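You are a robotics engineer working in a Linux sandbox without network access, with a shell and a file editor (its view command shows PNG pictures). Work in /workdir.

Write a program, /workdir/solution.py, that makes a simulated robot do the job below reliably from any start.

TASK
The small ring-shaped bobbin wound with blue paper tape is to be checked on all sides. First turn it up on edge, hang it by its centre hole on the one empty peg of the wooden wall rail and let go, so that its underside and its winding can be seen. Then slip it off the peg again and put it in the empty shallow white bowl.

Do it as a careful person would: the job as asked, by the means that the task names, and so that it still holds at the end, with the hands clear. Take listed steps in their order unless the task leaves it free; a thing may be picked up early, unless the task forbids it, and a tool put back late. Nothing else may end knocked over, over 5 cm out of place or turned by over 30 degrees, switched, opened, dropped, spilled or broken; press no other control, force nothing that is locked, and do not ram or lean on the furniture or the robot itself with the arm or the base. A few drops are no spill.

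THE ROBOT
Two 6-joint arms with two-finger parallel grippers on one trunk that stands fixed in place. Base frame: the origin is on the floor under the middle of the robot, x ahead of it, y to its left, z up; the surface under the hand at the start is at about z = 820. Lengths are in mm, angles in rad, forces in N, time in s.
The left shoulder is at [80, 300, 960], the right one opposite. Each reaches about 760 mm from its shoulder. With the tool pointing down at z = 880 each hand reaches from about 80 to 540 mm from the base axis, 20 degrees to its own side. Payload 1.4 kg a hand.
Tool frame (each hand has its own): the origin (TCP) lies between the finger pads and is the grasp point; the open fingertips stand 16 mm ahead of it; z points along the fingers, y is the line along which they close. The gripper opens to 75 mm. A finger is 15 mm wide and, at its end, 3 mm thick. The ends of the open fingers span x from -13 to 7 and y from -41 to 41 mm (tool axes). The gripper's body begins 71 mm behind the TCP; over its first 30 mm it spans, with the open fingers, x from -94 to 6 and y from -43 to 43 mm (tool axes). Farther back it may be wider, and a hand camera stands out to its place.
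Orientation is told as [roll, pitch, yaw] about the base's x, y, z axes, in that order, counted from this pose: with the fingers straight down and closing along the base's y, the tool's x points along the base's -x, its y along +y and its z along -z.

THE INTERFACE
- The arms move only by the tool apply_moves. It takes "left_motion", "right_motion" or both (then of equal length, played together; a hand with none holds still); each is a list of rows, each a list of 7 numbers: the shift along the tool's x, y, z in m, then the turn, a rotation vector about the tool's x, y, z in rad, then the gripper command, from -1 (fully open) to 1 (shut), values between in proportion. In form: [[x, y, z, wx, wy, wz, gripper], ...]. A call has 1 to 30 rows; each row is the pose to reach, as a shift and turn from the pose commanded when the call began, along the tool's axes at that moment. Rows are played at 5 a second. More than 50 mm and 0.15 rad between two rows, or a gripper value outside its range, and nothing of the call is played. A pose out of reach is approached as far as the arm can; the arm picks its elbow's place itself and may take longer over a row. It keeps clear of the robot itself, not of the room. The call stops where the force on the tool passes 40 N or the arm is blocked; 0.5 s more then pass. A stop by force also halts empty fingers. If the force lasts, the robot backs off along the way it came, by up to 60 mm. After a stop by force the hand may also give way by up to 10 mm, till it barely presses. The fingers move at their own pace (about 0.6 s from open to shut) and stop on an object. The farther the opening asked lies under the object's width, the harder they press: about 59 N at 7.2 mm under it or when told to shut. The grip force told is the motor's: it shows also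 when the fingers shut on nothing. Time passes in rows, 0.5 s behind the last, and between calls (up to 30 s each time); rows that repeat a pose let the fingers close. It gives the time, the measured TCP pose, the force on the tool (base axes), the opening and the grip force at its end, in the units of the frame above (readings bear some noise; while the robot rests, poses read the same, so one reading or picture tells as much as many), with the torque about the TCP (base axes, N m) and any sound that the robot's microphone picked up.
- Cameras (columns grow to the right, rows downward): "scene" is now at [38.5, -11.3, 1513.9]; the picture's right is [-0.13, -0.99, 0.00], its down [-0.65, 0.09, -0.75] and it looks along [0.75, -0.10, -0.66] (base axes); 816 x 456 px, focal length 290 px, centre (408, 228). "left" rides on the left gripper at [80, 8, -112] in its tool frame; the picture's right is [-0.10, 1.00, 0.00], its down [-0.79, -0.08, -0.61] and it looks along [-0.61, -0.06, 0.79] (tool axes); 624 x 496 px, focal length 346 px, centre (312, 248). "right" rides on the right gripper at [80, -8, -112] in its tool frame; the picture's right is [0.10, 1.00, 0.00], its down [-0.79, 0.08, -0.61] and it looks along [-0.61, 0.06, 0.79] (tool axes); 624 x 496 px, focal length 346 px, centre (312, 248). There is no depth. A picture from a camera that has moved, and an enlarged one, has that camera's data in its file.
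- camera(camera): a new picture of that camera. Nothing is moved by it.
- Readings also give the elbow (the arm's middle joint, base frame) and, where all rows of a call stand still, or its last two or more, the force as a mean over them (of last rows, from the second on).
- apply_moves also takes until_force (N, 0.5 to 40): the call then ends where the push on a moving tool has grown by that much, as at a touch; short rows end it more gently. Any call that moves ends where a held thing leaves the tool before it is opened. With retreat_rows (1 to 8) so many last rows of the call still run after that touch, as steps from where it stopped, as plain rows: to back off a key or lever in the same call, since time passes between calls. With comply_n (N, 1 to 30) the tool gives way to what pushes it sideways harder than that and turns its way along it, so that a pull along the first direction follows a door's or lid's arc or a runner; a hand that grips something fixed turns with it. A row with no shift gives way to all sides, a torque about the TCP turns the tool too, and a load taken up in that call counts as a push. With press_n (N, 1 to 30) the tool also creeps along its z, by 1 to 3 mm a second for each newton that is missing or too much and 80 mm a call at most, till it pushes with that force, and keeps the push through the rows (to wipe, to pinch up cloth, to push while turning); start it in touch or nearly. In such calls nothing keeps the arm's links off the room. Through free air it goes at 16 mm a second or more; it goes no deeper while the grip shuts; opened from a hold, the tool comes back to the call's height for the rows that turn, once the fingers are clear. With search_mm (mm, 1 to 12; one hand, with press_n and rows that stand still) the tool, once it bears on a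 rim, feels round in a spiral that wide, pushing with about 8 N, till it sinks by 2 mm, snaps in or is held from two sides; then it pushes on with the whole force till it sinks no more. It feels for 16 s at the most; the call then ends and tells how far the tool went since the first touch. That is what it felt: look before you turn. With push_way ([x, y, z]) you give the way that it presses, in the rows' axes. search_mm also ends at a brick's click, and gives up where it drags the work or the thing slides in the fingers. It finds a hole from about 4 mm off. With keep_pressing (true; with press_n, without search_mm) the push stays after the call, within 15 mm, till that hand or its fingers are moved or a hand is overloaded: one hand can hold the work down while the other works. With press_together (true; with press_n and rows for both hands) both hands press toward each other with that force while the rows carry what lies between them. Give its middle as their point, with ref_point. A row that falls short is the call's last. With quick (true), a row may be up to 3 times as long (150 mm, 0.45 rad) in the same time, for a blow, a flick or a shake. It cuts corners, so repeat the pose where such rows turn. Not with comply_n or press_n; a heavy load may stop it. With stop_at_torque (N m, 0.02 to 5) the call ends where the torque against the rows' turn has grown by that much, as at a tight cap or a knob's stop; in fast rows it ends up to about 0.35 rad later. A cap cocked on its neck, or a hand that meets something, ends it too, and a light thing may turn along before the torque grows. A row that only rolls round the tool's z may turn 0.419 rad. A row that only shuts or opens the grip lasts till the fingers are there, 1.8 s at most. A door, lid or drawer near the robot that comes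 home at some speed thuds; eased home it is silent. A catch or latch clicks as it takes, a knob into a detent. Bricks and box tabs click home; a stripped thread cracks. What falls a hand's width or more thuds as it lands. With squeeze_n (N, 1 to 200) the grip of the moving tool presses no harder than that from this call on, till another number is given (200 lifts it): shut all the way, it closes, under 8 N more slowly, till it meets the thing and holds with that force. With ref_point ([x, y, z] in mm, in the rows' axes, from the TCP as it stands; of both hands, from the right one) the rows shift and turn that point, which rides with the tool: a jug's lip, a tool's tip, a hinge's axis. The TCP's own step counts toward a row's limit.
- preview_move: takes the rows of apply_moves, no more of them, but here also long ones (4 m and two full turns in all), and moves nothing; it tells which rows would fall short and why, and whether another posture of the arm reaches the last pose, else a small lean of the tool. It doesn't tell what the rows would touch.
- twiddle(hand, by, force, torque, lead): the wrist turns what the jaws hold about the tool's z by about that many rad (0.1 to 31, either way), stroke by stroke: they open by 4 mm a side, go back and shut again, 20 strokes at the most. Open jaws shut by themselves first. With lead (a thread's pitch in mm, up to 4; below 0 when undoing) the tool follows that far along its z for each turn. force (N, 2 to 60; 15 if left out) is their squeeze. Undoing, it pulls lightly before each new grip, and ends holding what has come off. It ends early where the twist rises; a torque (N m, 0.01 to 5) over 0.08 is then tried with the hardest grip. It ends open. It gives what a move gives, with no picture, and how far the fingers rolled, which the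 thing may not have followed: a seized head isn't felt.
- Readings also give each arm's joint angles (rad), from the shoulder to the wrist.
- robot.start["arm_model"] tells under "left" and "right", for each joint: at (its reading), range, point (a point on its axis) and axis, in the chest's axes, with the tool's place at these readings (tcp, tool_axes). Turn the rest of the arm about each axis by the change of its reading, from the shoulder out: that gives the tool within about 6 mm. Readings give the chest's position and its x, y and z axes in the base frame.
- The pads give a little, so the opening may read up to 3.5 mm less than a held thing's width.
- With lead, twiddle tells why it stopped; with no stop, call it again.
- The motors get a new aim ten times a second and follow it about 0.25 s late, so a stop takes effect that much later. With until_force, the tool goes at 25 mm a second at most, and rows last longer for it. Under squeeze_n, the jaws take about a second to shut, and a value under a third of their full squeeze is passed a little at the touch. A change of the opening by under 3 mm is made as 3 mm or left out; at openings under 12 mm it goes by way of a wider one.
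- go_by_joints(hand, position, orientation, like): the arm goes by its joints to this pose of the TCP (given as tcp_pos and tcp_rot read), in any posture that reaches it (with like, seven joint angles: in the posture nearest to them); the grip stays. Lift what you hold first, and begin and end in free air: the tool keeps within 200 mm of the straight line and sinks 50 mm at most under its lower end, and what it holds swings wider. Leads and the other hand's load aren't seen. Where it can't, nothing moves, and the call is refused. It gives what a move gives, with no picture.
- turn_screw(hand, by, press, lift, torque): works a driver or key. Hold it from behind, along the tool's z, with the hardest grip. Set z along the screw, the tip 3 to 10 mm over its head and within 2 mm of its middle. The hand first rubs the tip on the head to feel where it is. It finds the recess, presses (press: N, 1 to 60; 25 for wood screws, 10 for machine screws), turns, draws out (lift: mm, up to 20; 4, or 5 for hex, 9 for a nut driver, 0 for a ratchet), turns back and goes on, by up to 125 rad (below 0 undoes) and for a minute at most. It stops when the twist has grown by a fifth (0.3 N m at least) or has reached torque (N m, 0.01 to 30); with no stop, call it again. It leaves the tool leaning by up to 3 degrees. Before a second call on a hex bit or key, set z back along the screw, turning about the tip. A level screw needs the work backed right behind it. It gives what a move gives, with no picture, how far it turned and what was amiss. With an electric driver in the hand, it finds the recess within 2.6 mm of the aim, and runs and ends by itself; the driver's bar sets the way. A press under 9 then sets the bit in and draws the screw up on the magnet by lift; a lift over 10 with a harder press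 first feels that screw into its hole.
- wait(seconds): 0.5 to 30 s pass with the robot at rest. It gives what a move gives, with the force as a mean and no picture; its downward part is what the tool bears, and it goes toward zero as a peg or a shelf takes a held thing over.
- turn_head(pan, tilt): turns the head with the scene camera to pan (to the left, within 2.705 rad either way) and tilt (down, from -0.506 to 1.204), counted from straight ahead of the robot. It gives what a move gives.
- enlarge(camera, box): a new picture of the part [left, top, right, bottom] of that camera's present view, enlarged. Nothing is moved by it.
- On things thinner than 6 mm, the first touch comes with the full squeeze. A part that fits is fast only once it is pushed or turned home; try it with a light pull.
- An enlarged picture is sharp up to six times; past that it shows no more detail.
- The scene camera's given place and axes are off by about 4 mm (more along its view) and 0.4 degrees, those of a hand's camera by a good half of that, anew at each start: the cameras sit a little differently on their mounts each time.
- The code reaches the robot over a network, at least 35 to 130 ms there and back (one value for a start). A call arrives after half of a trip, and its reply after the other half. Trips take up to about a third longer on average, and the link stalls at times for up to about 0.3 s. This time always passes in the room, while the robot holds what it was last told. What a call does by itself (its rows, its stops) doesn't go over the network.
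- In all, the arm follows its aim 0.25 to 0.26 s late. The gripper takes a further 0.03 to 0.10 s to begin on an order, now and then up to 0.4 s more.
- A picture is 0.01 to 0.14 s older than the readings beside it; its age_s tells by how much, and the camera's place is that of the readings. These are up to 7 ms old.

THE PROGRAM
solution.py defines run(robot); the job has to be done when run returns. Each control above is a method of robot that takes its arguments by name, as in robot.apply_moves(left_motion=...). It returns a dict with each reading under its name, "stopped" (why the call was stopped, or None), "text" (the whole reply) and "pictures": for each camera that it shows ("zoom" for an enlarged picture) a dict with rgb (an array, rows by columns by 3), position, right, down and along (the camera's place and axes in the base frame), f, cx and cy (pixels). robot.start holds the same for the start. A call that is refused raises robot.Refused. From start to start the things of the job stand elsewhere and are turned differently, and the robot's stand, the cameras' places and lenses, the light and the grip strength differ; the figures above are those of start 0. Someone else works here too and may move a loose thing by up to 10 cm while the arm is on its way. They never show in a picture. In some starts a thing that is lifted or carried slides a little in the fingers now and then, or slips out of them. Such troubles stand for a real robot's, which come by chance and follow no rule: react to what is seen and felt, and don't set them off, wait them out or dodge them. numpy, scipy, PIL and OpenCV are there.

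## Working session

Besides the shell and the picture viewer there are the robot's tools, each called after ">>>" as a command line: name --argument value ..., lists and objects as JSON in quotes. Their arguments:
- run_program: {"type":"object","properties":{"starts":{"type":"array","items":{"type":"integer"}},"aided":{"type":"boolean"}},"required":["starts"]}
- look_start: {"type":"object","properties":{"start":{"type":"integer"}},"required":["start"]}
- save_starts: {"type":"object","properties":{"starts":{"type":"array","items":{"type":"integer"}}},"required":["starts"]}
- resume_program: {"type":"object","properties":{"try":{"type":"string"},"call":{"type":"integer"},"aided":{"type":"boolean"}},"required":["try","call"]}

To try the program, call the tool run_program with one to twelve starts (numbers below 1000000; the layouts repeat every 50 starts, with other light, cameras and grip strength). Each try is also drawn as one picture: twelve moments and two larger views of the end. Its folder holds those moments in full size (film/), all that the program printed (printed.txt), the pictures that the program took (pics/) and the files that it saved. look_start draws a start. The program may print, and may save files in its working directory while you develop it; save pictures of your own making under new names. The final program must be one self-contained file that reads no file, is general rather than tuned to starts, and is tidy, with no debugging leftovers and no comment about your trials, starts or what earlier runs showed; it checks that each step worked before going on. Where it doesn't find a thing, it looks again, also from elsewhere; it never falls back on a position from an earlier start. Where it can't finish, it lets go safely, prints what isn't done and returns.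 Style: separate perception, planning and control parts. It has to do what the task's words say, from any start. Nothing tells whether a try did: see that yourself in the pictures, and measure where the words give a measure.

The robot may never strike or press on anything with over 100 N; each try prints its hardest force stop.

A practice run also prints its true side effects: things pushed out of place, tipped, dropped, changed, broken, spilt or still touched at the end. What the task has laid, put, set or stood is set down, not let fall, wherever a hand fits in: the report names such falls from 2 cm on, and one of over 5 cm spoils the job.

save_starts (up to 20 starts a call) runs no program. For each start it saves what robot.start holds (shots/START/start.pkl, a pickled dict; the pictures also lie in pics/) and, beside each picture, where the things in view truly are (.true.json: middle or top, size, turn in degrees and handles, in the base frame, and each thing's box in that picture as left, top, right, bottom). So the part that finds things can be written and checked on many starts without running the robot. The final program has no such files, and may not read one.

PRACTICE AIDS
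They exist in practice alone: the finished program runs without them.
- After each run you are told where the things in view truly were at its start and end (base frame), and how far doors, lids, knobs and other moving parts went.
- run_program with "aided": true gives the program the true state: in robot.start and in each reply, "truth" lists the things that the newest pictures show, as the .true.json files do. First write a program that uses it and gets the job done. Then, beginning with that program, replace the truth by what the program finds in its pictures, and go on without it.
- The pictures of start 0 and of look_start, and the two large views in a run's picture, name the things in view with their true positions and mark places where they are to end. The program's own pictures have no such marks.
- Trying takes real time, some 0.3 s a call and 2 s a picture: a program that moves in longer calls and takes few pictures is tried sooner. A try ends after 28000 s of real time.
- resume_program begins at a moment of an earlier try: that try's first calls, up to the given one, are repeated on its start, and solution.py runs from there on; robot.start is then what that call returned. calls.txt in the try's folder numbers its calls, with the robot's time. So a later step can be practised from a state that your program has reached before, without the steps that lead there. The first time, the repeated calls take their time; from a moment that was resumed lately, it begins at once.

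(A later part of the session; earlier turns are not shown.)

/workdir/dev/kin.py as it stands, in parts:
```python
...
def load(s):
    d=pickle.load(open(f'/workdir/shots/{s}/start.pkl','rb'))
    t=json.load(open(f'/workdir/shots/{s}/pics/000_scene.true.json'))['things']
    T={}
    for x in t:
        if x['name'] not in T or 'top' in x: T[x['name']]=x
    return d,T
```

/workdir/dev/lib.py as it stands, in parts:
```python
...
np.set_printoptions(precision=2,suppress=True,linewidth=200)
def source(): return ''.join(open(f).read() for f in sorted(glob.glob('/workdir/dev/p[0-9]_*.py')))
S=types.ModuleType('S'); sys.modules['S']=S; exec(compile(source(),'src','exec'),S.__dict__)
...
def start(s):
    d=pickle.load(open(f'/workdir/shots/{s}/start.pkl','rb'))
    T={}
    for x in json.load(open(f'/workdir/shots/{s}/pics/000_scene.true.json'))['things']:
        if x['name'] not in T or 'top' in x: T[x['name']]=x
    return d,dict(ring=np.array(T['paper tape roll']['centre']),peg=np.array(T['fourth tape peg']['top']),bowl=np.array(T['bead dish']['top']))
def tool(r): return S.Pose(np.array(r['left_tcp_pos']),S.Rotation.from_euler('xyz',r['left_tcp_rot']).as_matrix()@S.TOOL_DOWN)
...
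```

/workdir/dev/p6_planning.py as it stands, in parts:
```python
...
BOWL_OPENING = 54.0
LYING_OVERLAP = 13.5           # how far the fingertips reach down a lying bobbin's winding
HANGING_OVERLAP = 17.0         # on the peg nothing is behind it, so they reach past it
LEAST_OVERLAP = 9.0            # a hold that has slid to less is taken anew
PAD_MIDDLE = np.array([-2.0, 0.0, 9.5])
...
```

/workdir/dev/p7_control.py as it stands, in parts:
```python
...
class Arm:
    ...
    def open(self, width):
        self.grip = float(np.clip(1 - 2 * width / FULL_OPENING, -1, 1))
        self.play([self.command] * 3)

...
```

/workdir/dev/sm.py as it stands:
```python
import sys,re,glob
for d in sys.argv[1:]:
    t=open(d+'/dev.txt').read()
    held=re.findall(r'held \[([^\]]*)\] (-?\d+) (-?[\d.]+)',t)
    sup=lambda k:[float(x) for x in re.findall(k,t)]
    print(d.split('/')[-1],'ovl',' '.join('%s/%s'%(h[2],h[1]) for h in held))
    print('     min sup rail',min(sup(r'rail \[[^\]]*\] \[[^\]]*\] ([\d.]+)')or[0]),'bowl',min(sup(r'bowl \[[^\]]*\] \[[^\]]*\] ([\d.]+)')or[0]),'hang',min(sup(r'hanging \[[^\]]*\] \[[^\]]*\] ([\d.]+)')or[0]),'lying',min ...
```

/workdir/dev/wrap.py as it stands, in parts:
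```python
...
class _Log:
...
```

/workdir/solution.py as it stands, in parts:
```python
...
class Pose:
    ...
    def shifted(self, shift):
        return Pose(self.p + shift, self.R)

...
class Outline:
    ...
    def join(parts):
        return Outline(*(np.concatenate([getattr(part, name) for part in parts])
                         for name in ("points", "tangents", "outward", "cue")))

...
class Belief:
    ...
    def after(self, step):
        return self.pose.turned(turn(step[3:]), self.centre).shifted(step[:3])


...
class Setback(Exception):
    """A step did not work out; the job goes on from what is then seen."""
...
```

```bash
cd /workdir; python3 dev/sm.py runs/012_start*; python3 - <<'E'
import json,glob
for d in sorted(glob.glob('runs/01[012]_start*')):
    L=[json.loads(l) for l in open(d+'/log.jsonl')]
    f=[round(l['r']['left_grasp_force']) for l in L if l['name']=='apply_moves' and l['r']['left_grip_width']<47]
    w=[l['r']['left_grip_width'] for l in L if l['name']=='apply_moves' and l['r']['left_grip_width']<47]
    print(d[5:],min(f),max(f),min(w),max(w),end=' | ')
E
```

```text
012_start10 ovl 12.8/21 11.3/20 11.6/21 11.6/21 11.6/21 11.5/21 14.4/34 14.3/34 14.3/34 14.6/34 14.2/33
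     min sup rail 0.81 bowl 0.77 hang 0.92 lying 0.96 mount [0.99] []
012_start11 ovl 10.2/22 7.5/20 8.4/21 8.5/21 8.6/22 8.8/22 8.5/22 16.7/25 16.5/25 16.5/25 17.6/25 18.1/25
     min sup rail 0.77 bowl 0.82 hang 0.9 lying 0.97 mount [0.99] []
012_start12 ovl 10.1/21 8.9/21 9.3/21 9.3/21 9.4/21 9.0/21 8.6/21 15.2/21 15.3/21 15.4/20 16.1/21 16.1/21
     min sup rail 0.81 bowl 0.82 hang 0.9 lying 0.96 mount [0.99] []
012_start14 ovl 11.0/22 9.0/20 9.6/21 9.7/21 9.7/21 10.0/22 9.8/22 15.5/21 14.9/20 15.0/20 16.0/21 16.3/21
     min sup rail 0.79 bowl 0.85 hang 0.91 lying 0.94 mount [0.85] []
012_start15 ovl 10.5/21 9.3/21 9.4/21 9.4/21 9.1/21 8.7/21 15.9/26 15.7/25 15.7/25 16.1/26 16.4/26
     min sup rail 0.77 bowl 0.77 hang 0.87 lying 0.97 mount [0.98] []
012_start16 ovl 11.7/21 11.2/21 11.2/21 11.2/21 11.0/21 10.4/20 14.4/36 14.4/36 14.3/36 14.5/36 14.6/36
     min sup rail 0.79 bowl 0.77 hang 0.92 lying 0.98 mount [0.99] []
012_start18 ovl 11.7/22 10.7/21 10.8/21 10.6/21 10.3/21 10.3/21 15.6/21 15.6/21 15.8/21 16.6/22 16.8/21
     min sup rail 0.81 bowl 0.82 hang 0.9 lying 0.96 mount [0.95] []
012_start19 ovl 10.5/21 7.4/22 7.4/22 7.4/22 7.2/22 6.8/22 16.4/21 16.3/20 16.3/20 13.2/19 13.2/18
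     min sup rail 0.82 bowl 0.84 hang 0.9 lying 0.97 mount [0.99] []
012_start20 ovl 11.5/21 10.5/21 10.9/21 11.0/21 10.9/21 10.8/22 10.5/21 15.0/19 15.0/19 14.9/19 15.9/20 16.0/20
     min sup rail 0.8 bowl 0.83 hang 0.91 lying 0.94 mount [0.99] []
012_start21 ovl 12.2/22 11.6/20 11.7/21 11.7/21 11.5/21 11.4/21 11.1/21 14.9/31 14.8/31 15.4/34 15.6/35 15.9/36 15.8/35
     min sup rail 0.74 bowl 0.77 hang 0.93 lying 0.93 mount [0.99] []
012_start22 ovl 10.8/21 9.9/21 10.1/21 10.1/21 9.7/21 9.5/21 16.5/21 16.6/21 16.6/21 17.3/21 17.4/21
     min sup rail 0.8 bowl 0.83 hang 0.87 lying 0.96 mount [0.99] []
012_start8 ovl 11.4/21 9.2/21 8.8/21 9.2/21 9.6/21 9.5/21 15.8/21 15.1/20 15.1/20 16.6/20 16.9/20
     min sup rail 0.81 bowl 0.78 hang 0.86 lying 0.94 mount [0.99] []
010_start0 25 28 41.0 41.1 | 010_start1 25 28 40.6 41.6 | 011_start13 25 28 41.3 41.3 | 011_start17 28 30 40.8 41.6 | 011_start28 26 28 40.9 41.2 | 011_start30 26 29 41.6 42.7 | 011_start33 25 30 40.9 42.6 | 011_start36 28 31 40.7 41.8 | 011_start7 27 31 40.9 42.2 | 011_start9 28 29 41.9 42.5 | 012_start10 28 29 42.1 42.1 | 012_start11 26 28 42.6 42.8 | 012_start12 28 29 41.2 41.6 | 012_start14 26 28 42.6 42.7 | 012_start15 26 29 42.3 42.9 | 012_start16 25 27 41.8 42.6 | 012_start18 26 26 40.9 41.2 | 012_start19 26 27 40.7 41.8 | 012_start20 26 30 41.0 42.5 | 012_start21 25 29 42.3 42.5 | 012_start22 26 28 41.3 41.6 | 012_start8 26 26 42.2 42.5 | 
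```

```bash
cd /workdir/dev; sed -i 's/^LYING_OVERLAP = 13.5 /LYING_OVERLAP = 14.5 /; s/^LEAST_OVERLAP = 9.0 /LEAST_OVERLAP = 8.0 /' p6_planning.py
cat > faults.py <<'E'

# development only: faults chosen by where the bobbin lies at the start
_FAULTS=__FAULTS__
_drop=[None]
_call=_Log.__getattr__
def _getattr(s,name):
    f=_call(s,name)
    def call(**k):
        if name=='apply_moves' and _drop[0]:
            _drop[0][0]-=1
            if _drop[0][0]<0:
                rows=[list(r) for r in k['left_motion']]; i=min(int(len(rows)*_drop[0][1]),len(rows)-1); _drop[0]=None
                rows=rows[:i+1]+[rows[i][:6]+[-0.5]]*2+rows[i:]
                rows=(rows+rows[-1:]*3)
                while len(rows)>30: rows.pop(-2) if rows[-2]==rows[-1] else rows.pop(0)
                k=dict(k,left_motion=rows); print('   STOP injected drop')
        return f(**k)
    return call
_Log.__getattr__=_getattr
def _once(cls,name,before=None,after=None,nth=1):
    f=getattr(cls,name); n=[0]
    def g(self,*a,**k):
        n[0]+=1
        if n[0]==nth and before: before(self)
        r=f(self,*a,**k)
        return after(self,r) if n[0]==nth and after else r
    setattr(cls,name,g)
_run2=run
def run(robot):
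    c=[t['centre'] for t in robot.start['truth'] if t['name']=='paper tape roll' and t['centre'][2]<900][0]
    for (x,y),fault in _FAULTS.items():
        if abs(x-c[0])+abs(y-c[1])<3:
            print('fault',fault); kind=fault[0]
            if kind=='drop': _once(Job,fault[1],before=lambda s,f=fault:_drop.__setitem__(0,list(f[2:])))
            if kind=='bobbin': _once(Lookout,'find_bobbin',after=lambda s,r,f=fault:r.shifted(np.array(f[1:],float)))
            if kind=='bowl': _once(Job,'put_in_bowl',before=lambda s,f=fault:setattr(s.eyes,'bowl',s.eyes.bowl.shifted(np.array(f[1:],float))))
            if kind=='fail':
                def bad(s,*a,**k): raise Setback('injected')
                setattr(globals()[fault[1]],fault[2],bad)
    _run2(robot)
E
cat > build.py <<'E'
import sys,glob,json
src=''.join(open(f).read() for f in sorted(glob.glob('/workdir/dev/p[0-9]_*.py')))
if 'dev' in sys.argv:
    src+=open('/workdir/dev/wrap.py').read()
    if len(sys.argv)>2:
        F={}
        for s,f in eval(sys.argv[2]).items():
            c=[x['centre'] for x in json.load(open(f'/workdir/shots/{s%50}/pics/000_scene.true.json'))['things'] if x['name']=='paper tape roll'][0]
            F[(c[0],c[1])]=f
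        src+=open('/workdir/dev/faults.py').read().replace('__FAULTS__',repr(F))
else: src=''.join(l for l in src.splitlines(True) if not l.rstrip().endswith('# DEV'))
compile(src,'solution.py','exec'); open('/workdir/solution.py','w').write(src)
E
python3 build.py dev "{23:('drop','hang',0,0.9),24:('drop','put_in_bowl',2,0.3),25:('bobbin',60,80,0),26:('bowl',-70,70,0),27:('fail','Lookout','see_rail'),29:('drop','put_in_bowl',0,0.62)}"; tail -5 ../solution.py
```

```text
            if kind=='bowl': _once(Job,'put_in_bowl',before=lambda s,f=fault:setattr(s.eyes,'bowl',s.eyes.bowl.shifted(np.array(f[1:],float))))
            if kind=='fail':
                def bad(s,*a,**k): raise Setback('injected')
                setattr(globals()[fault[1]],fault[2],bad)
    _run2(robot)
```

>>> run_program --starts '[23,24,25,26,27,29]' --aided true

```text
start 23: the program ran to its end; ended at 134 s after 95 calls; force stops 0; side effects: none; picture: runs/013_start23/film.png
truly, at the start (base frame, mm): paper tape roll middle [414.0, 160.0, 827.0], turned 34.0 degrees; fourth tape peg top [750.0, 345.0, 1119.0], turned -90.0 degrees; bead dish top [441.0, 10.0, 827.0], turned -100.0 degrees; stirring stick middle [460.0, -199.0, 821.0], turned -6.0 degrees; yellow card leaf middle [365.0, 353.0, 764.0], turned to 158.0 degrees (shut 180.0, open 0.0); folded card middle [365.0, 350.0, 750.0], turned -95.0 degrees; cotton rag middle [493.0, -427.0, 821.0], its own corners [[386.0, -330.0, 821.0], [394.0, -528.0, 821.0], [593.0, -520.0, 821.0], [585.0, -323.0, 821.0]], 100% lying open; paint cup middle [480.0, -124.0, 851.0], turned -90.0 degrees; green card leaf middle [360.0, 478.0, 764.0], turned to 158.0 degrees (shut 180.0, open 0.0); folded card middle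 [360.0, 475.0, 750.0], turned -87.0 degrees; card tag middle [210.0, 350.0, 750.0], turned -81.0 degrees; top right craft chest drawer middle [492.0, -359.0, 661.0], slid to 0.0 (shut 0.0, open 343.0); card tag middle [220.0, 435.0, 750.0], turned -94.0 degrees; seal embosser ram middle [646.0, 325.0, 771.0], slid to 0.0 (shut 0.0, open 6.0); water jug middle [673.0, -289.0, 883.0], turned 70.0 degrees; bead dish middle [441.0, 10.0, 842.0], turned -100.0 degrees
truly, at the end (base frame, mm): paper tape roll middle [438.0, 11.0, 834.0], turned 35.0 degrees; fourth tape peg top [750.0, 345.0, 1119.0], turned -90.0 degrees; bead dish top [441.0, 10.0, 827.0], turned -100.0 degrees; stirring stick middle [460.0, -199.0, 821.0], turned -6.0 degrees; cotton rag middle [493.0, -427.0, 821.0], its own corners [[386.0, -330.0, 821.0], [394.0, -528.0, 821.0], [593.0, -520.0, 821.0], [585.0, -323.0, 821.0]], 100% lying open; paint cup middle [480.0, -124.0, 851.0], turned -90.0 degrees; yellow card leaf middle [365.0, 353.0, 764.0], turned to 158.0 degrees (shut 180.0, open 0.0); folded card middle [365.0, 350.0, 750.0], turned -95.0 degrees; top right craft chest drawer middle [492.0, -359.0, 661.0], slid to 0.0 (shut 0.0, open 343.0); green card leaf middle [360.0, 478.0, 764.0], turned to 158.0 degrees (shut 180.0, open 0.0); folded card middle [360.0, 475.0, 750.0], turned -87.0 degrees; water jug middle [673.0, -289.0, 883.0], turned 70.0 degrees; card tag middle [210.0, 350.0, 750.0], turned -81.0 degrees; card tag middle [220.0, 435.0, 750.0], turned -94.0 degrees; bead dish middle [441.0, 10.0, 842.0], turned -100.0 degrees; seal embosser lever middle [691.0, 323.0, 819.0], turned to -0.0 degrees (shut 0.0, open 24.0)
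truly, parts that move: yellow card leaf turns from 180 (shut) to 0 (open) degrees: 158 at the start, 158 to 158 on the way, 158 at the end; green card leaf turns from 180 (shut) to 0 (open) degrees: 158 at the start, 158 to 158 on the way, 158 at the end; top right craft chest drawer slides from 0 (shut) to 343 (open) mm: 0 at the start, 0 to 0 on the way, 0 at the end; seal embosser ram slides from 0 (shut) to 6 (open) mm: 0 at the start, 0 to 0 on the way, 0 at the end; seal embosser lever turns from 0 (shut) to 24 (open) degrees: -0 at the start, -0 to -0 on the way, -0 at the end; top left craft chest drawer slides from 0 (shut) to 343 (open) mm: 0 at the start, 0 to 0 on the way, 0 at the end; corner rounder lever turns from 0 (shut) to 24 (open) degrees: -0 at the start, -0 to -0 on the way, -0 at the end
fault ('drop', 'hang', 0, 0.9)
STOP injected drop
Setback: the bobbin is not in the fingers.
Done: the bobbin has hung on the peg and now lies in the bowl.
real 157 cpu 22

start 24: the program ran to its end; ended at 148 s after 106 calls; force stops 0; side effects: none; picture: runs/013_start24/film.png
truly, at the start (base frame, mm): paper tape roll middle [568.0, 156.0, 827.0], turned -28.0 degrees; fourth tape peg top [750.0, 345.0, 1119.0], turned -90.0 degrees; bead dish top [459.0, 23.0, 827.0], turned -148.0 degrees; yellow card leaf middle [365.0, 353.0, 764.0], turned to 158.0 degrees (shut 180.0, open 0.0); stirring stick middle [460.0, -194.0, 821.0], turned -6.0 degrees; folded card middle [365.0, 350.0, 750.0], turned -95.0 degrees; cotton rag middle [493.0, -427.0, 821.0], its own corners [[386.0, -330.0, 821.0], [394.0, -528.0, 821.0], [593.0, -520.0, 821.0], [585.0, -323.0, 821.0]], 100% lying open; paint cup middle [480.0, -119.0, 851.0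], turned -90.0 degrees; green card leaf middle [360.0, 478.0, 764.0], turned to 158.0 degrees (shut 180.0, open 0.0); folded card middle [360.0, 475.0, 750.0], turned -87.0 degrees; card tag middle [210.0, 350.0, 750.0], turned -81.0 degrees; top right craft chest drawer middle [492.0, -359.0, 661.0], slid to 0.0 (shut 0.0, open 343.0); card tag middle [220.0, 435.0, 750.0], turned -94.0 degrees; seal embosser ram middle [646.0, 325.0, 771.0], slid to 0.0 (shut 0.0, open 6.0); water jug middle [673.0, -289.0, 883.0], turned 70.0 degrees; bead dish middle [459.0, 23.0, 842.0], turned -148.0 degrees
truly, at the end (base frame, mm): paper tape roll middle [455.0, 28.0, 834.0], turned 2.0 degrees; fourth tape peg top [750.0, 345.0, 1119.0], turned -90.0 degrees; bead dish top [458.0, 27.0, 827.0], turned -147.0 degrees; stirring stick middle [460.0, -194.0, 821.0], turned -6.0 degrees; cotton rag middle [493.0, -427.0, 821.0], its own corners [[386.0, -330.0, 821.0], [394.0, -528.0, 821.0], [593.0, -520.0, 821.0], [585.0, -323.0, 821.0]], 100% lying open; paint cup middle [480.0, -119.0, 851.0], turned -90.0 degrees; yellow card leaf middle [365.0, 353.0, 764.0], turned to 158.0 degrees (shut 180.0, open 0.0); folded card middle [365.0, 350.0, 750.0], turned -95.0 degrees; top right craft chest drawer middle [492.0, -359.0, 661.0], slid to 0.0 (shut 0.0, open 343.0); green card leaf middle [360.0, 478.0, 764.0], turned to 158.0 degrees (shut 180.0, open 0.0); folded card middle [360.0, 475.0, 750.0], turned -87.0 degrees; water jug middle [673.0, -289.0, 883.0], turned 70.0 degrees; card tag middle [210.0, 350.0, 750.0], turned -81.0 degrees; card tag middle [220.0, 435.0, 750.0], turned -94.0 degrees; bead dish middle [458.0, 27.0, 842.0], turned -147.0 degrees; seal embosser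 lever middle [691.0, 323.0, 819.0], turned to -0.0 degrees (shut 0.0, open 24.0)
truly, parts that move: yellow card leaf turns from 180 (shut) to 0 (open) degrees: 158 at the start, 158 to 158 on the way, 158 at the end; green card leaf turns from 180 (shut) to 0 (open) degrees: 158 at the start, 158 to 158 on the way, 158 at the end; top right craft chest drawer slides from 0 (shut) to 343 (open) mm: 0 at the start, 0 to 0 on the way, 0 at the end; seal embosser ram slides from 0 (shut) to 6 (open) mm: 0 at the start, 0 to 0 on the way, 0 at the end; seal embosser lever turns from 0 (shut) to 24 (open) degrees: -0 at the start, -0 to -0 on the way, -0 at the end; top left craft chest drawer slides from 0 (shut) to 343 (open) mm: 0 at the start, 0 to 0 on the way, 0 at the end; corner rounder lever turns from 0 (shut) to 24 (open) degrees: -0 at the start, -0 to -0 on the way, -0 at the end
fault ('drop', 'put_in_bowl', 2, 0.3)
STOP injected drop
Setback: the bobbin is not in the fingers.
Done: the bobbin has hung on the peg and now lies in the bowl.
real 174 cpu 24

start 25: the program ran to its end; ended at 113 s after 82 calls; force stops 0; side effects: none; picture: runs/013_start25/film.png
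truly, at the start (base frame, mm): paper tape roll middle [568.0, 129.0, 827.0], turned 105.0 degrees; fourth tape peg top [800.0, 345.0, 1119.0], turned -90.0 degrees; bead dish top [523.0, -34.0, 827.0], turned 47.0 degrees; stirring stick middle [471.0, -245.0, 821.0], turned -6.0 degrees; yellow card leaf middle [415.0, 353.0, 764.0], turned to 158.0 degrees (shut 180.0, open 0.0); folded card middle [415.0, 350.0, 750.0], turned -95.0 degrees; paint cup middle [491.0, -170.0, 851.0], turned -90.0 degrees; card tag middle [260.0, 350.0, 750.0], turned -81.0 degrees; cotton rag middle [543.0, -427.0, 821.0], its own corners [[436.0, -330.0, 821.0], [444.0, -528.0, 821.0], [643.0, -520.0, 821.0], [635.0, -323.0, 821.0]], 100% lying open; green card leaf middle [410.0, 478.0, 764.0], turned to 158.0 degrees (shut 180.0, open 0.0); folded card middle [410.0, 475.0, 750.0], turned -87.0 degrees; card tag middle [270.0, 435.0, 750.0], turned -94.0 degrees; top right craft chest drawer middle [542.0, -359.0, 661.0], slid to 0.0 (shut 0.0, open 343.0); card tag middle [265.0, 515.0, 750.0], turned -84.0 degrees; bead dish middle [523.0, -34.0, 842.0], turned 47.0 degrees; ink pad lid middle [485.0, 585.0, 762.0], turned -78.0 degrees
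truly, at the end (base frame, mm): paper tape roll middle [522.0, -35.0, 834.0], turned 83.0 degrees; fourth tape peg top [800.0, 345.0, 1119.0], turned -90.0 degrees; bead dish top [523.0, -34.0, 827.0], turned 47.0 degrees; stirring stick middle [471.0, -245.0, 821.0], turned -6.0 degrees; paint cup middle [491.0, -170.0, 851.0], turned -90.0 degrees; cotton rag middle [543.0, -427.0, 821.0], its own corners [[436.0, -330.0, 821.0], [444.0, -528.0, 821.0], [643.0, -520.0, 821.0], [635.0, -323.0, 821.0]], 100% lying open; yellow card leaf middle [415.0, 353.0, 764.0], turned to 158.0 degrees (shut 180.0, open 0.0); folded card middle [415.0, 350.0, 750.0], turned -95.0 degrees; green card leaf middle [410.0, 478.0, 764.0], turned to 158.0 degrees (shut 180.0, open 0.0); card tag middle [260.0, 350.0, 750.0], turned -81.0 degrees; folded card middle [410.0, 475.0, 750.0], turned -87.0 degrees; top right craft chest drawer middle [542.0, -359.0, 661.0], slid to 0.0 (shut 0.0, open 343.0); card tag middle [270.0, 435.0, 750.0], turned -94.0 degrees; bead dish middle [523.0, -34.0, 842.0], turned 47.0 degrees; card tag middle [265.0, 515.0, 750.0], turned -84.0 degrees; water jug middle [723.0, -289.0, 883.0], turned 70.0 degrees
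truly, parts that move: yellow card leaf turns from 180 (shut) to 0 (open) degrees: 158 at the start, 158 to 158 on the way, 158 at the end; green card leaf turns from 180 (shut) to 0 (open) degrees: 158 at the start, 158 to 158 on the way, 158 at the end; top right craft chest drawer slides from 0 (shut) to 343 (open) mm: 0 at the start, 0 to 0 on the way, 0 at the end; seal embosser ram slides from 0 (shut) to 6 (open) mm: 0 at the start, 0 to 0 on the way, 0 at the end; seal embosser lever turns from 0 (shut) to 24 (open) degrees: -0 at the start, -0 to -0 on the way, -0 at the end; corner rounder lever turns from 0 (shut) to 24 (open) degrees: -0 at the start, -0 to -0 on the way, -0 at the end; top left craft chest drawer slides from 0 (shut) to 343 (open) mm: 0 at the start, 0 to 0 on the way, 0 at the end
fault ('bobbin', 60, 80, 0)
Done: the bobbin has hung on the peg and now lies in the bowl.
real 145 cpu 25

start 26: the program ran to its end; ended at 113 s after 81 calls; force stops 0; side effects: none; picture: runs/013_start26/film.png
truly, at the start (base frame, mm): paper tape roll middle [507.0, 164.0, 827.0], turned 63.0 degrees; fourth tape peg top [750.0, 345.0, 1119.0], turned -90.0 degrees; bead dish top [414.0, 37.0, 827.0], turned -1.0 degrees; stirring stick middle [460.0, -225.0, 821.0], turned -6.0 degrees; yellow card leaf middle [365.0, 353.0, 764.0], turned to 158.0 degrees (shut 180.0, open 0.0); folded card middle [365.0, 350.0, 750.0], turned -95.0 degrees; cotton rag middle [493.0, -427.0, 821.0], its own corners [[386.0, -330.0, 821.0], [394.0, -528.0, 821.0], [593.0, -520.0, 821.0], [585.0, -323.0, 821.0]], 100% lying open; paint cup middle [480.0, -150.0, 851.0], turned -90.0 degrees; green card leaf middle [360.0, 478.0, 764.0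], turned to 158.0 degrees (shut 180.0, open 0.0); folded card middle [360.0, 475.0, 750.0], turned -87.0 degrees; card tag middle [210.0, 350.0, 750.0], turned -81.0 degrees; top right craft chest drawer middle [492.0, -359.0, 661.0], slid to 0.0 (shut 0.0, open 343.0); card tag middle [220.0, 435.0, 750.0], turned -94.0 degrees; bead dish middle [414.0, 37.0, 842.0], turned -1.0 degrees; seal embosser ram middle [646.0, 325.0, 771.0], slid to 0.0 (shut 0.0, open 6.0); water jug middle [673.0, -289.0, 883.0], turned 70.0 degrees
truly, at the end (base frame, mm): paper tape roll middle [414.0, 40.0, 834.0], turned 43.0 degrees; fourth tape peg top [750.0, 345.0, 1119.0], turned -90.0 degrees; bead dish top [414.0, 38.0, 827.0], turned -2.0 degrees; stirring stick middle [460.0, -225.0, 821.0], turned -6.0 degrees; cotton rag middle [493.0, -427.0, 821.0], its own corners [[386.0, -330.0, 821.0], [394.0, -528.0, 821.0], [593.0, -520.0, 821.0], [585.0, -323.0, 821.0]], 100% lying open; paint cup middle [480.0, -150.0, 851.0], turned -90.0 degrees; yellow card leaf middle [365.0, 353.0, 764.0], turned to 158.0 degrees (shut 180.0, open 0.0); folded card middle [365.0, 350.0, 750.0], turned -95.0 degrees; top right craft chest drawer middle [492.0, -359.0, 661.0], slid to 0.0 (shut 0.0, open 343.0); green card leaf middle [360.0, 478.0, 764.0], turned to 158.0 degrees (shut 180.0, open 0.0); folded card middle [360.0, 475.0, 750.0], turned -87.0 degrees; water jug middle [673.0, -289.0, 883.0], turned 70.0 degrees; card tag middle [210.0, 350.0, 750.0], turned -81.0 degrees; card tag middle [220.0, 435.0, 750.0], turned -94.0 degrees; bead dish middle [414.0, 38.0, 842.0], turned -2.0 degrees; seal embosser lever middle [691.0, 323.0, 819.0], turned to -0.0 degrees (shut 0.0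, open 24.0)
truly, parts that move: yellow card leaf turns from 180 (shut) to 0 (open) degrees: 158 at the start, 158 to 158 on the way, 158 at the end; green card leaf turns from 180 (shut) to 0 (open) degrees: 158 at the start, 158 to 158 on the way, 158 at the end; top right craft chest drawer slides from 0 (shut) to 343 (open) mm: 0 at the start, 0 to 0 on the way, 0 at the end; seal embosser ram slides from 0 (shut) to 6 (open) mm: 0 at the start, 0 to 0 on the way, 0 at the end; seal embosser lever turns from 0 (shut) to 24 (open) degrees: -0 at the start, -0 to -0 on the way, -0 at the end; top left craft chest drawer slides from 0 (shut) to 343 (open) mm: 0 at the start, 0 to 0 on the way, 0 at the end; corner rounder lever turns from 0 (shut) to 24 (open) degrees: -0 at the start, -0 to -0 on the way, -0 at the end; mister button slides from 0 (shut) to 7 (open) mm: -0 at the start, -0 to -0 on the way, -0 at the end
fault ('bowl', -70, 70, 0)
Setback: the bowl is not under the hand.
Done: the bobbin has hung on the peg and now lies in the bowl.
real 146 cpu 21

start 27: the program ran to its end; ended at 157 s after 74 calls; force stops 0; side effects: none; picture: runs/013_start27/film.png
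truly, at the start (base frame, mm): paper tape roll middle [434.0, 101.0, 827.0], turned 6.0 degrees; fourth tape peg top [700.0, 295.0, 1119.0], turned -90.0 degrees; bead dish top [478.0, -33.0, 827.0], turned -116.0 degrees; stirring stick middle [467.0, -295.0, 821.0], turned -6.0 degrees; paint cup middle [487.0, -220.0, 851.0], turned -90.0 degrees; yellow card leaf middle [315.0, 303.0, 764.0], turned to 158.0 degrees (shut 180.0, open 0.0); folded card middle [315.0, 300.0, 750.0], turned -95.0 degrees; cotton rag middle [443.0, -477.0, 821.0], its own corners [[336.0, -380.0, 821.0], [344.0, -578.0, 821.0], [543.0, -570.0, 821.0], [535.0, -373.0, 821.0]], 100% lying open; green card leaf middle [310.0, 428.0, 764.0], turned to 158.0 degrees (shut 180.0, open 0.0); folded card middle [310.0, 425.0, 750.0], turned -87.0 degrees; seal embosser ram middle [596.0, 275.0, 771.0], slid to 0.0 (shut 0.0, open 6.0); water jug middle [623.0, -339.0, 883.0], turned 70.0 degrees; top right craft chest drawer middle [442.0, -409.0, 661.0], slid to 0.0 (shut 0.0, open 343.0); seal embosser lever middle [641.0, 273.0, 819.0], turned to -0.0 degrees (shut 0.0, open 24.0); seal embosser middle [615.0, 274.0, 776.0], turned -93.0 degrees; ink pad lid middle [385.0, 535.0, 762.0], turned -78.0 degrees
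truly, at the end (base frame, mm): paper tape roll middle [433.0, 100.0, 827.0], turned 8.0 degrees; fourth tape peg top [700.0, 295.0, 1119.0], turned -90.0 degrees; bead dish top [478.0, -33.0, 827.0], turned -116.0 degrees; stirring stick middle [467.0, -295.0, 821.0], turned -6.0 degrees; paint cup middle [487.0, -220.0, 851.0], turned -90.0 degrees; cotton rag middle [443.0, -477.0, 821.0], its own corners [[336.0, -380.0, 821.0], [344.0, -578.0, 821.0], [543.0, -570.0, 821.0], [535.0, -373.0, 821.0]], 100% lying open; water jug middle [623.0, -339.0, 883.0], turned 70.0 degrees; yellow card leaf middle [315.0, 303.0, 764.0], turned to 158.0 degrees (shut 180.0, open 0.0); folded card middle [315.0, 300.0, 750.0], turned -95.0 degrees; green card leaf middle [310.0, 428.0, 764.0], turned to 158.0 degrees (shut 180.0, open 0.0); folded card middle [310.0, 425.0, 750.0], turned -87.0 degrees; glue bottle middle [650.0, -180.0, 894.0], turned -82.0 degrees; bead dish middle [478.0, -33.0, 842.0], turned -116.0 degrees; lid middle [650.0, -180.0, 963.0], turned -82.0 degrees; seal embosser lever middle [641.0, 273.0, 819.0], turned to -0.0 degrees (shut 0.0, open 24.0); water mister middle [680.0, -420.0, 878.0], turned -90.0 degrees
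truly, parts that move: yellow card leaf turns from 180 (shut) to 0 (open) degrees: 158 at the start, 158 to 158 on the way, 158 at the end; green card leaf turns from 180 (shut) to 0 (open) degrees: 158 at the start, 158 to 158 on the way, 158 at the end; seal embosser ram slides from 0 (shut) to 6 (open) mm: 0 at the start, 0 to 0 on the way, 0 at the end; top right craft chest drawer slides from 0 (shut) to 343 (open) mm: 0 at the start, 0 to 0 on the way, 0 at the end; seal embosser lever turns from 0 (shut) to 24 (open) degrees: -0 at the start, -0 to -0 on the way, -0 at the end; top left craft chest drawer slides from 0 (shut) to 343 (open) mm: 0 at the start, 0 to 0 on the way, 0 at the end; corner rounder lever turns from 0 (shut) to 24 (open) degrees: -0 at the start, -0 to -0 on the way, -0 at the end; mister button slides from 0 (shut) to 7 (open) mm: -0 at the start, -0 to -0 on the way, -0 at the end
fault ('fail', 'Lookout', 'see_rail')
Setback: injected.
Setback: injected.
Setback: injected.
Setback: injected.
Setback: injected.
Setback: injected.
Setback: injected.
Setback: injected.
Not done: the bobbin has not hung on the peg.
Not done: the bobbin was not seen to lie in the bowl.
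real 199 cpu 18

start 29: the program ran to its end; ended at 155 s after 113 calls; force stops 0; side effects: none; picture: runs/013_start29/film.png
truly, at the start (base frame, mm): paper tape roll middle [503.0, 133.0, 827.0], turned -1.0 degrees; fourth tape peg top [750.0, 345.0, 1119.0], turned -90.0 degrees; bead dish top [544.0, -32.0, 827.0], turned -165.0 degrees; stirring stick middle [404.0, -245.0, 821.0], turned -6.0 degrees; yellow card leaf middle [365.0, 353.0, 764.0], turned to 158.0 degrees (shut 180.0, open 0.0); paint cup middle [424.0, -170.0, 851.0], turned -90.0 degrees; folded card middle [365.0, 350.0, 750.0], turned -95.0 degrees; cotton rag middle [493.0, -427.0, 821.0], its own corners [[386.0, -330.0, 821.0], [394.0, -528.0, 821.0], [593.0, -520.0, 821.0], [585.0, -323.0, 821.0]], 100% lying open; green card leaf middle [360.0, 478.0, 764.0], turned to 158.0 degrees (shut 180.0, open 0.0); folded card middle [360.0, 475.0, 750.0], turned -87.0 degrees; card tag middle [210.0, 350.0, 750.0], turned -81.0 degrees; top right craft chest drawer middle [492.0, -359.0, 661.0], slid to 0.0 (shut 0.0, open 343.0); card tag middle [220.0, 435.0, 750.0], turned -94.0 degrees; seal embosser ram middle [646.0, 325.0, 771.0], slid to 0.0 (shut 0.0, open 6.0); water jug middle [673.0, -289.0, 883.0], turned 70.0 degrees; seal embosser middle [665.0, 324.0, 776.0], turned -93.0 degrees
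truly, at the end (base frame, mm): paper tape roll middle [544.0, -32.0, 834.0], turned 6.0 degrees; fourth tape peg top [750.0, 345.0, 1119.0], turned -90.0 degrees; bead dish top [544.0, -32.0, 827.0], turned -165.0 degrees; stirring stick middle [404.0, -245.0, 821.0], turned -6.0 degrees; paint cup middle [424.0, -170.0, 851.0], turned -90.0 degrees; cotton rag middle [493.0, -427.0, 821.0], its own corners [[386.0, -330.0, 821.0], [394.0, -528.0, 821.0], [593.0, -520.0, 821.0], [585.0, -323.0, 821.0]], 100% lying open; yellow card leaf middle [365.0, 353.0, 764.0], turned to 158.0 degrees (shut 180.0, open 0.0); folded card middle [365.0, 350.0, 750.0], turned -95.0 degrees; top right craft chest drawer middle [492.0, -359.0, 661.0], slid to 0.0 (shut 0.0, open 343.0); green card leaf middle [360.0, 478.0, 764.0], turned to 158.0 degrees (shut 180.0, open 0.0); folded card middle [360.0, 475.0, 750.0], turned -87.0 degrees; water jug middle [673.0, -289.0, 883.0], turned 70.0 degrees; card tag middle [210.0, 350.0, 750.0], turned -81.0 degrees; bead dish middle [544.0, -32.0, 842.0], turned -165.0 degrees; card tag middle [220.0, 435.0, 750.0], turned -94.0 degrees; seal embosser lever middle [691.0, 323.0, 819.0], turned to -0.0 degrees (shut 0.0, open 24.0)
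truly, parts that move: yellow card leaf turns from 180 (shut) to 0 (open) degrees: 158 at the start, 158 to 158 on the way, 158 at the end; green card leaf turns from 180 (shut) to 0 (open) degrees: 158 at the start, 158 to 158 on the way, 158 at the end; top right craft chest drawer slides from 0 (shut) to 343 (open) mm: 0 at the start, 0 to 0 on the way, 0 at the end; seal embosser ram slides from 0 (shut) to 6 (open) mm: 0 at the start, 0 to 0 on the way, 0 at the end; seal embosser lever turns from 0 (shut) to 24 (open) degrees: -0 at the start, -0 to -0 on the way, -0 at the end; top left craft chest drawer slides from 0 (shut) to 343 (open) mm: 0 at the start, 0 to 0 on the way, 0 at the end; mister button slides from 0 (shut) to 7 (open) mm: -0 at the start, -0 to -0 on the way, -0 at the end; corner rounder lever turns from 0 (shut) to 24 (open) degrees: -0 at the start, -0 to -0 on the way, -0 at the end
fault ('drop', 'put_in_bowl', 0, 0.62)
STOP injected drop
Setback: the bobbin is not in the fingers.
Done: the bobbin has hung on the peg and now lies in the bowl.
real 180 cpu 29
```

```bash
cd /workdir; for s in 24 29; do echo == $s; sed -n '/injected drop/,$p' runs/013_start$s/dev.txt | cut -c1-140; done; sed -n '1,12p' runs/013_start25/dev.txt | cut -c1-120; python3 dev/sm.py runs/013_start2[3-69] | grep ovl
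```

```text
== 24
   STOP injected drop
Setback: the bobbin is not in the fingers.
head bowl [451.8  27.8 862. ]
head bobbin [444.4  33.  840.2] [-0. -0.  1.]
[79] 456,28,834/0 dish 459,23,842/0 lying [  0.2 -13.8  14. ] 0.88
[81] 456,28,834/0 dish 459,23,842/0 lying [4.5 4.6 0.6] 0.87
pick off [-0.3  2.5  0.3] 22
pick off [-0.1  0.2  0. ] 22
[89] 452,35,876/1 dish 458,27,842/0 0.94 held [-2.2 -0.2 14.2] 21 11.4 41.4 
[91] 453,40,903/3 dish 458,27,842/0 0.91 held [-2.5 -0.2 14.8] 20 11.0 41.4 bowl [  2.  -12.1   8. ] [-1.9  0.9 -0.1] 0.9 130
[94] 456,27,880/1 dish 458,27,842/0 0.92 held [-2.3 -0.2 14.4] 20 11.2 41.4 bowl [ 1.   1.4 -0.2] [-0. -0.  0.] 0.92 126
bowl off [-0.3  0.7  0.9] 20
[96] 455,28,838/1 dish 458,27,842/0 bowl [ 0.2  0.5 -0.3] [0.1 0.5 0. ] 0.84 120
bowl off [1.2 0.2 0.7] 20
head bowl [450.3  31.8 861.9]
head bobbin [441.9  33.  841.5] [-0. -0.  1.]
Done: the bobbin has hung on the peg and now lies in the bowl.
== 29
   STOP injected drop
Setback: the bobbin is not in the fingers.
head bowl [538.1 -36.1 857.3]
head bobbin [547.1  68.2 829. ] [ 0. -0.  1.]
[74] 560,73,827/0 dish 544,-32,842/0 lying [11.8  5.8  4.4] 0.97
[78] 560,73,827/0 dish 544,-32,842/0 lying [ 0.5 -1.1  0.7] 0.95
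[82] 560,73,827/0 dish 544,-32,842/0 lying [ 0.  -0.5 -2. ] 0.95
pick off [ 1.5 -0.9 -0.1] 25
[85] 559,73,856/0 dish 544,-32,842/0 0.93 held [-4.6 -0.2 14.2] 24 12.7 42.4 
[89] 532,-28,896/5 dish 544,-32,842/0 0.91 held [-5.1 -0.  14.5] 24 12.7 41.4 bowl [ 4.7 -0.6 12. ] [-1.1  0.5  0.1] 0.87 132
[93] 540,-31,882/6 dish 544,-32,842/0 0.93 held [-5.2  0.  14.5] 24 12.7 41.4 bowl [1.6 1.4 0. ] [-0.2  0.   0. ] 0.88 130
bowl off [2.5 0.5 1.7] 31
[97] 543,-31,844/7 dish 544,-32,842/0 bowl [-0.  -0.3 -0.4] [ 0.3 -0.1 -0. ] 0.8 116
bowl off [-1.1  0.5 -2.5] 31
head bowl [541.  -37.9 859.5]
head bobbin [528.5 -34.9 840. ] [-0. -0. -1.]
Done: the bobbin has hung on the peg and now lies in the bowl.
head peg [ 804.3  351.  1113.1]
head bowl [523.9 -29.1 861.4]
head bobbin [562.  132.1 831.9] [-0. -0.  1.]
[13] 568,129,827/0 dish 523,-34,842/0 mount [-4.3 -0.3  1.6] 0.95
[15] 568,129,827/0 dish 523,-34,842/0 lying [-56.7 -83.6   6.1] 0.98
[18] 568,129,827/0 dish 523,-34,842/0 lying [ 2.5 -2.5 -1.3] 0.98
[21] 568,129,827/0 dish 523,-34,842/0 lying [ 0.5 -0.4 -0.7] 0.97
pick off [ 0.7 -1.6 -0.8] 22
[24] 567,131,854/1 dish 523,-34,842/0 0.92 held [-3.5 -0.2 13.3] 22 12.9 42.8 
[27] 714,348,1072/82 dish 523,-34,842/0 0.93 held [-4.9 -0.4 15.5] 21 11.2 42.8 rail [-14.8  -5.4  20.2] [ 2.9 -0.4  0.4
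[29] 731,349,1118/89 dish 523,-34,842/0 0.92 held [-4.8 -0.3 15.2] 21 11.5 42.8 rail [-1.8 -3.5  0.2] [ 0.   0.2 -0. ] 0
[32] 730,343,1115/88 dish 523,-34,842/0 0.92 held [-4.8 -0.3 15.3] 21 11.4 42.8 rail [-0.1  3.1  1.3] [-0.  -0.1  0.2] 0
013_start23 ovl 11.1/22 12.5/22 10.8/20 10.8/20 10.8/22 10.7/22 10.4/22 14.6/21 14.7/21 14.8/21 6.2/14 5.8/14
013_start24 ovl 11.5/21 9.4/22 10.0/22 10.1/22 10.0/23 9.7/22 9.4/22 15.4/21 15.3/20 15.4/20 15.7/21 11.4/21 11.0/20 11.2/20
013_start25 ovl 12.9/22 11.2/21 11.5/21 11.4/21 11.6/21 11.7/21 11.4/21 15.3/24 15.0/24 14.9/23 16.0/24 16.1/24
013_start26 ovl 12.1/21 11.6/21 11.7/21 11.7/21 11.4/21 11.1/21 15.6/21 15.5/21 15.5/21 15.7/21 15.7/21 15.6/21
013_start29 ovl 12.7/22 10.5/21 10.7/21 10.5/21 10.8/21 10.5/21 15.7/28 15.6/28 15.8/28 12.7/24 12.7/24 12.7/24
```

```bash
cd /workdir/dev; python3 build.py dev "{31:('drop','hang',1,0.3),32:('drop','hang',1,0.5),34:('drop','hang',1,0.95),35:('drop','put_in_bowl',0,0.45),37:('drop','put_in_bowl',0,0.55)}"
```

```text
(no output)
```

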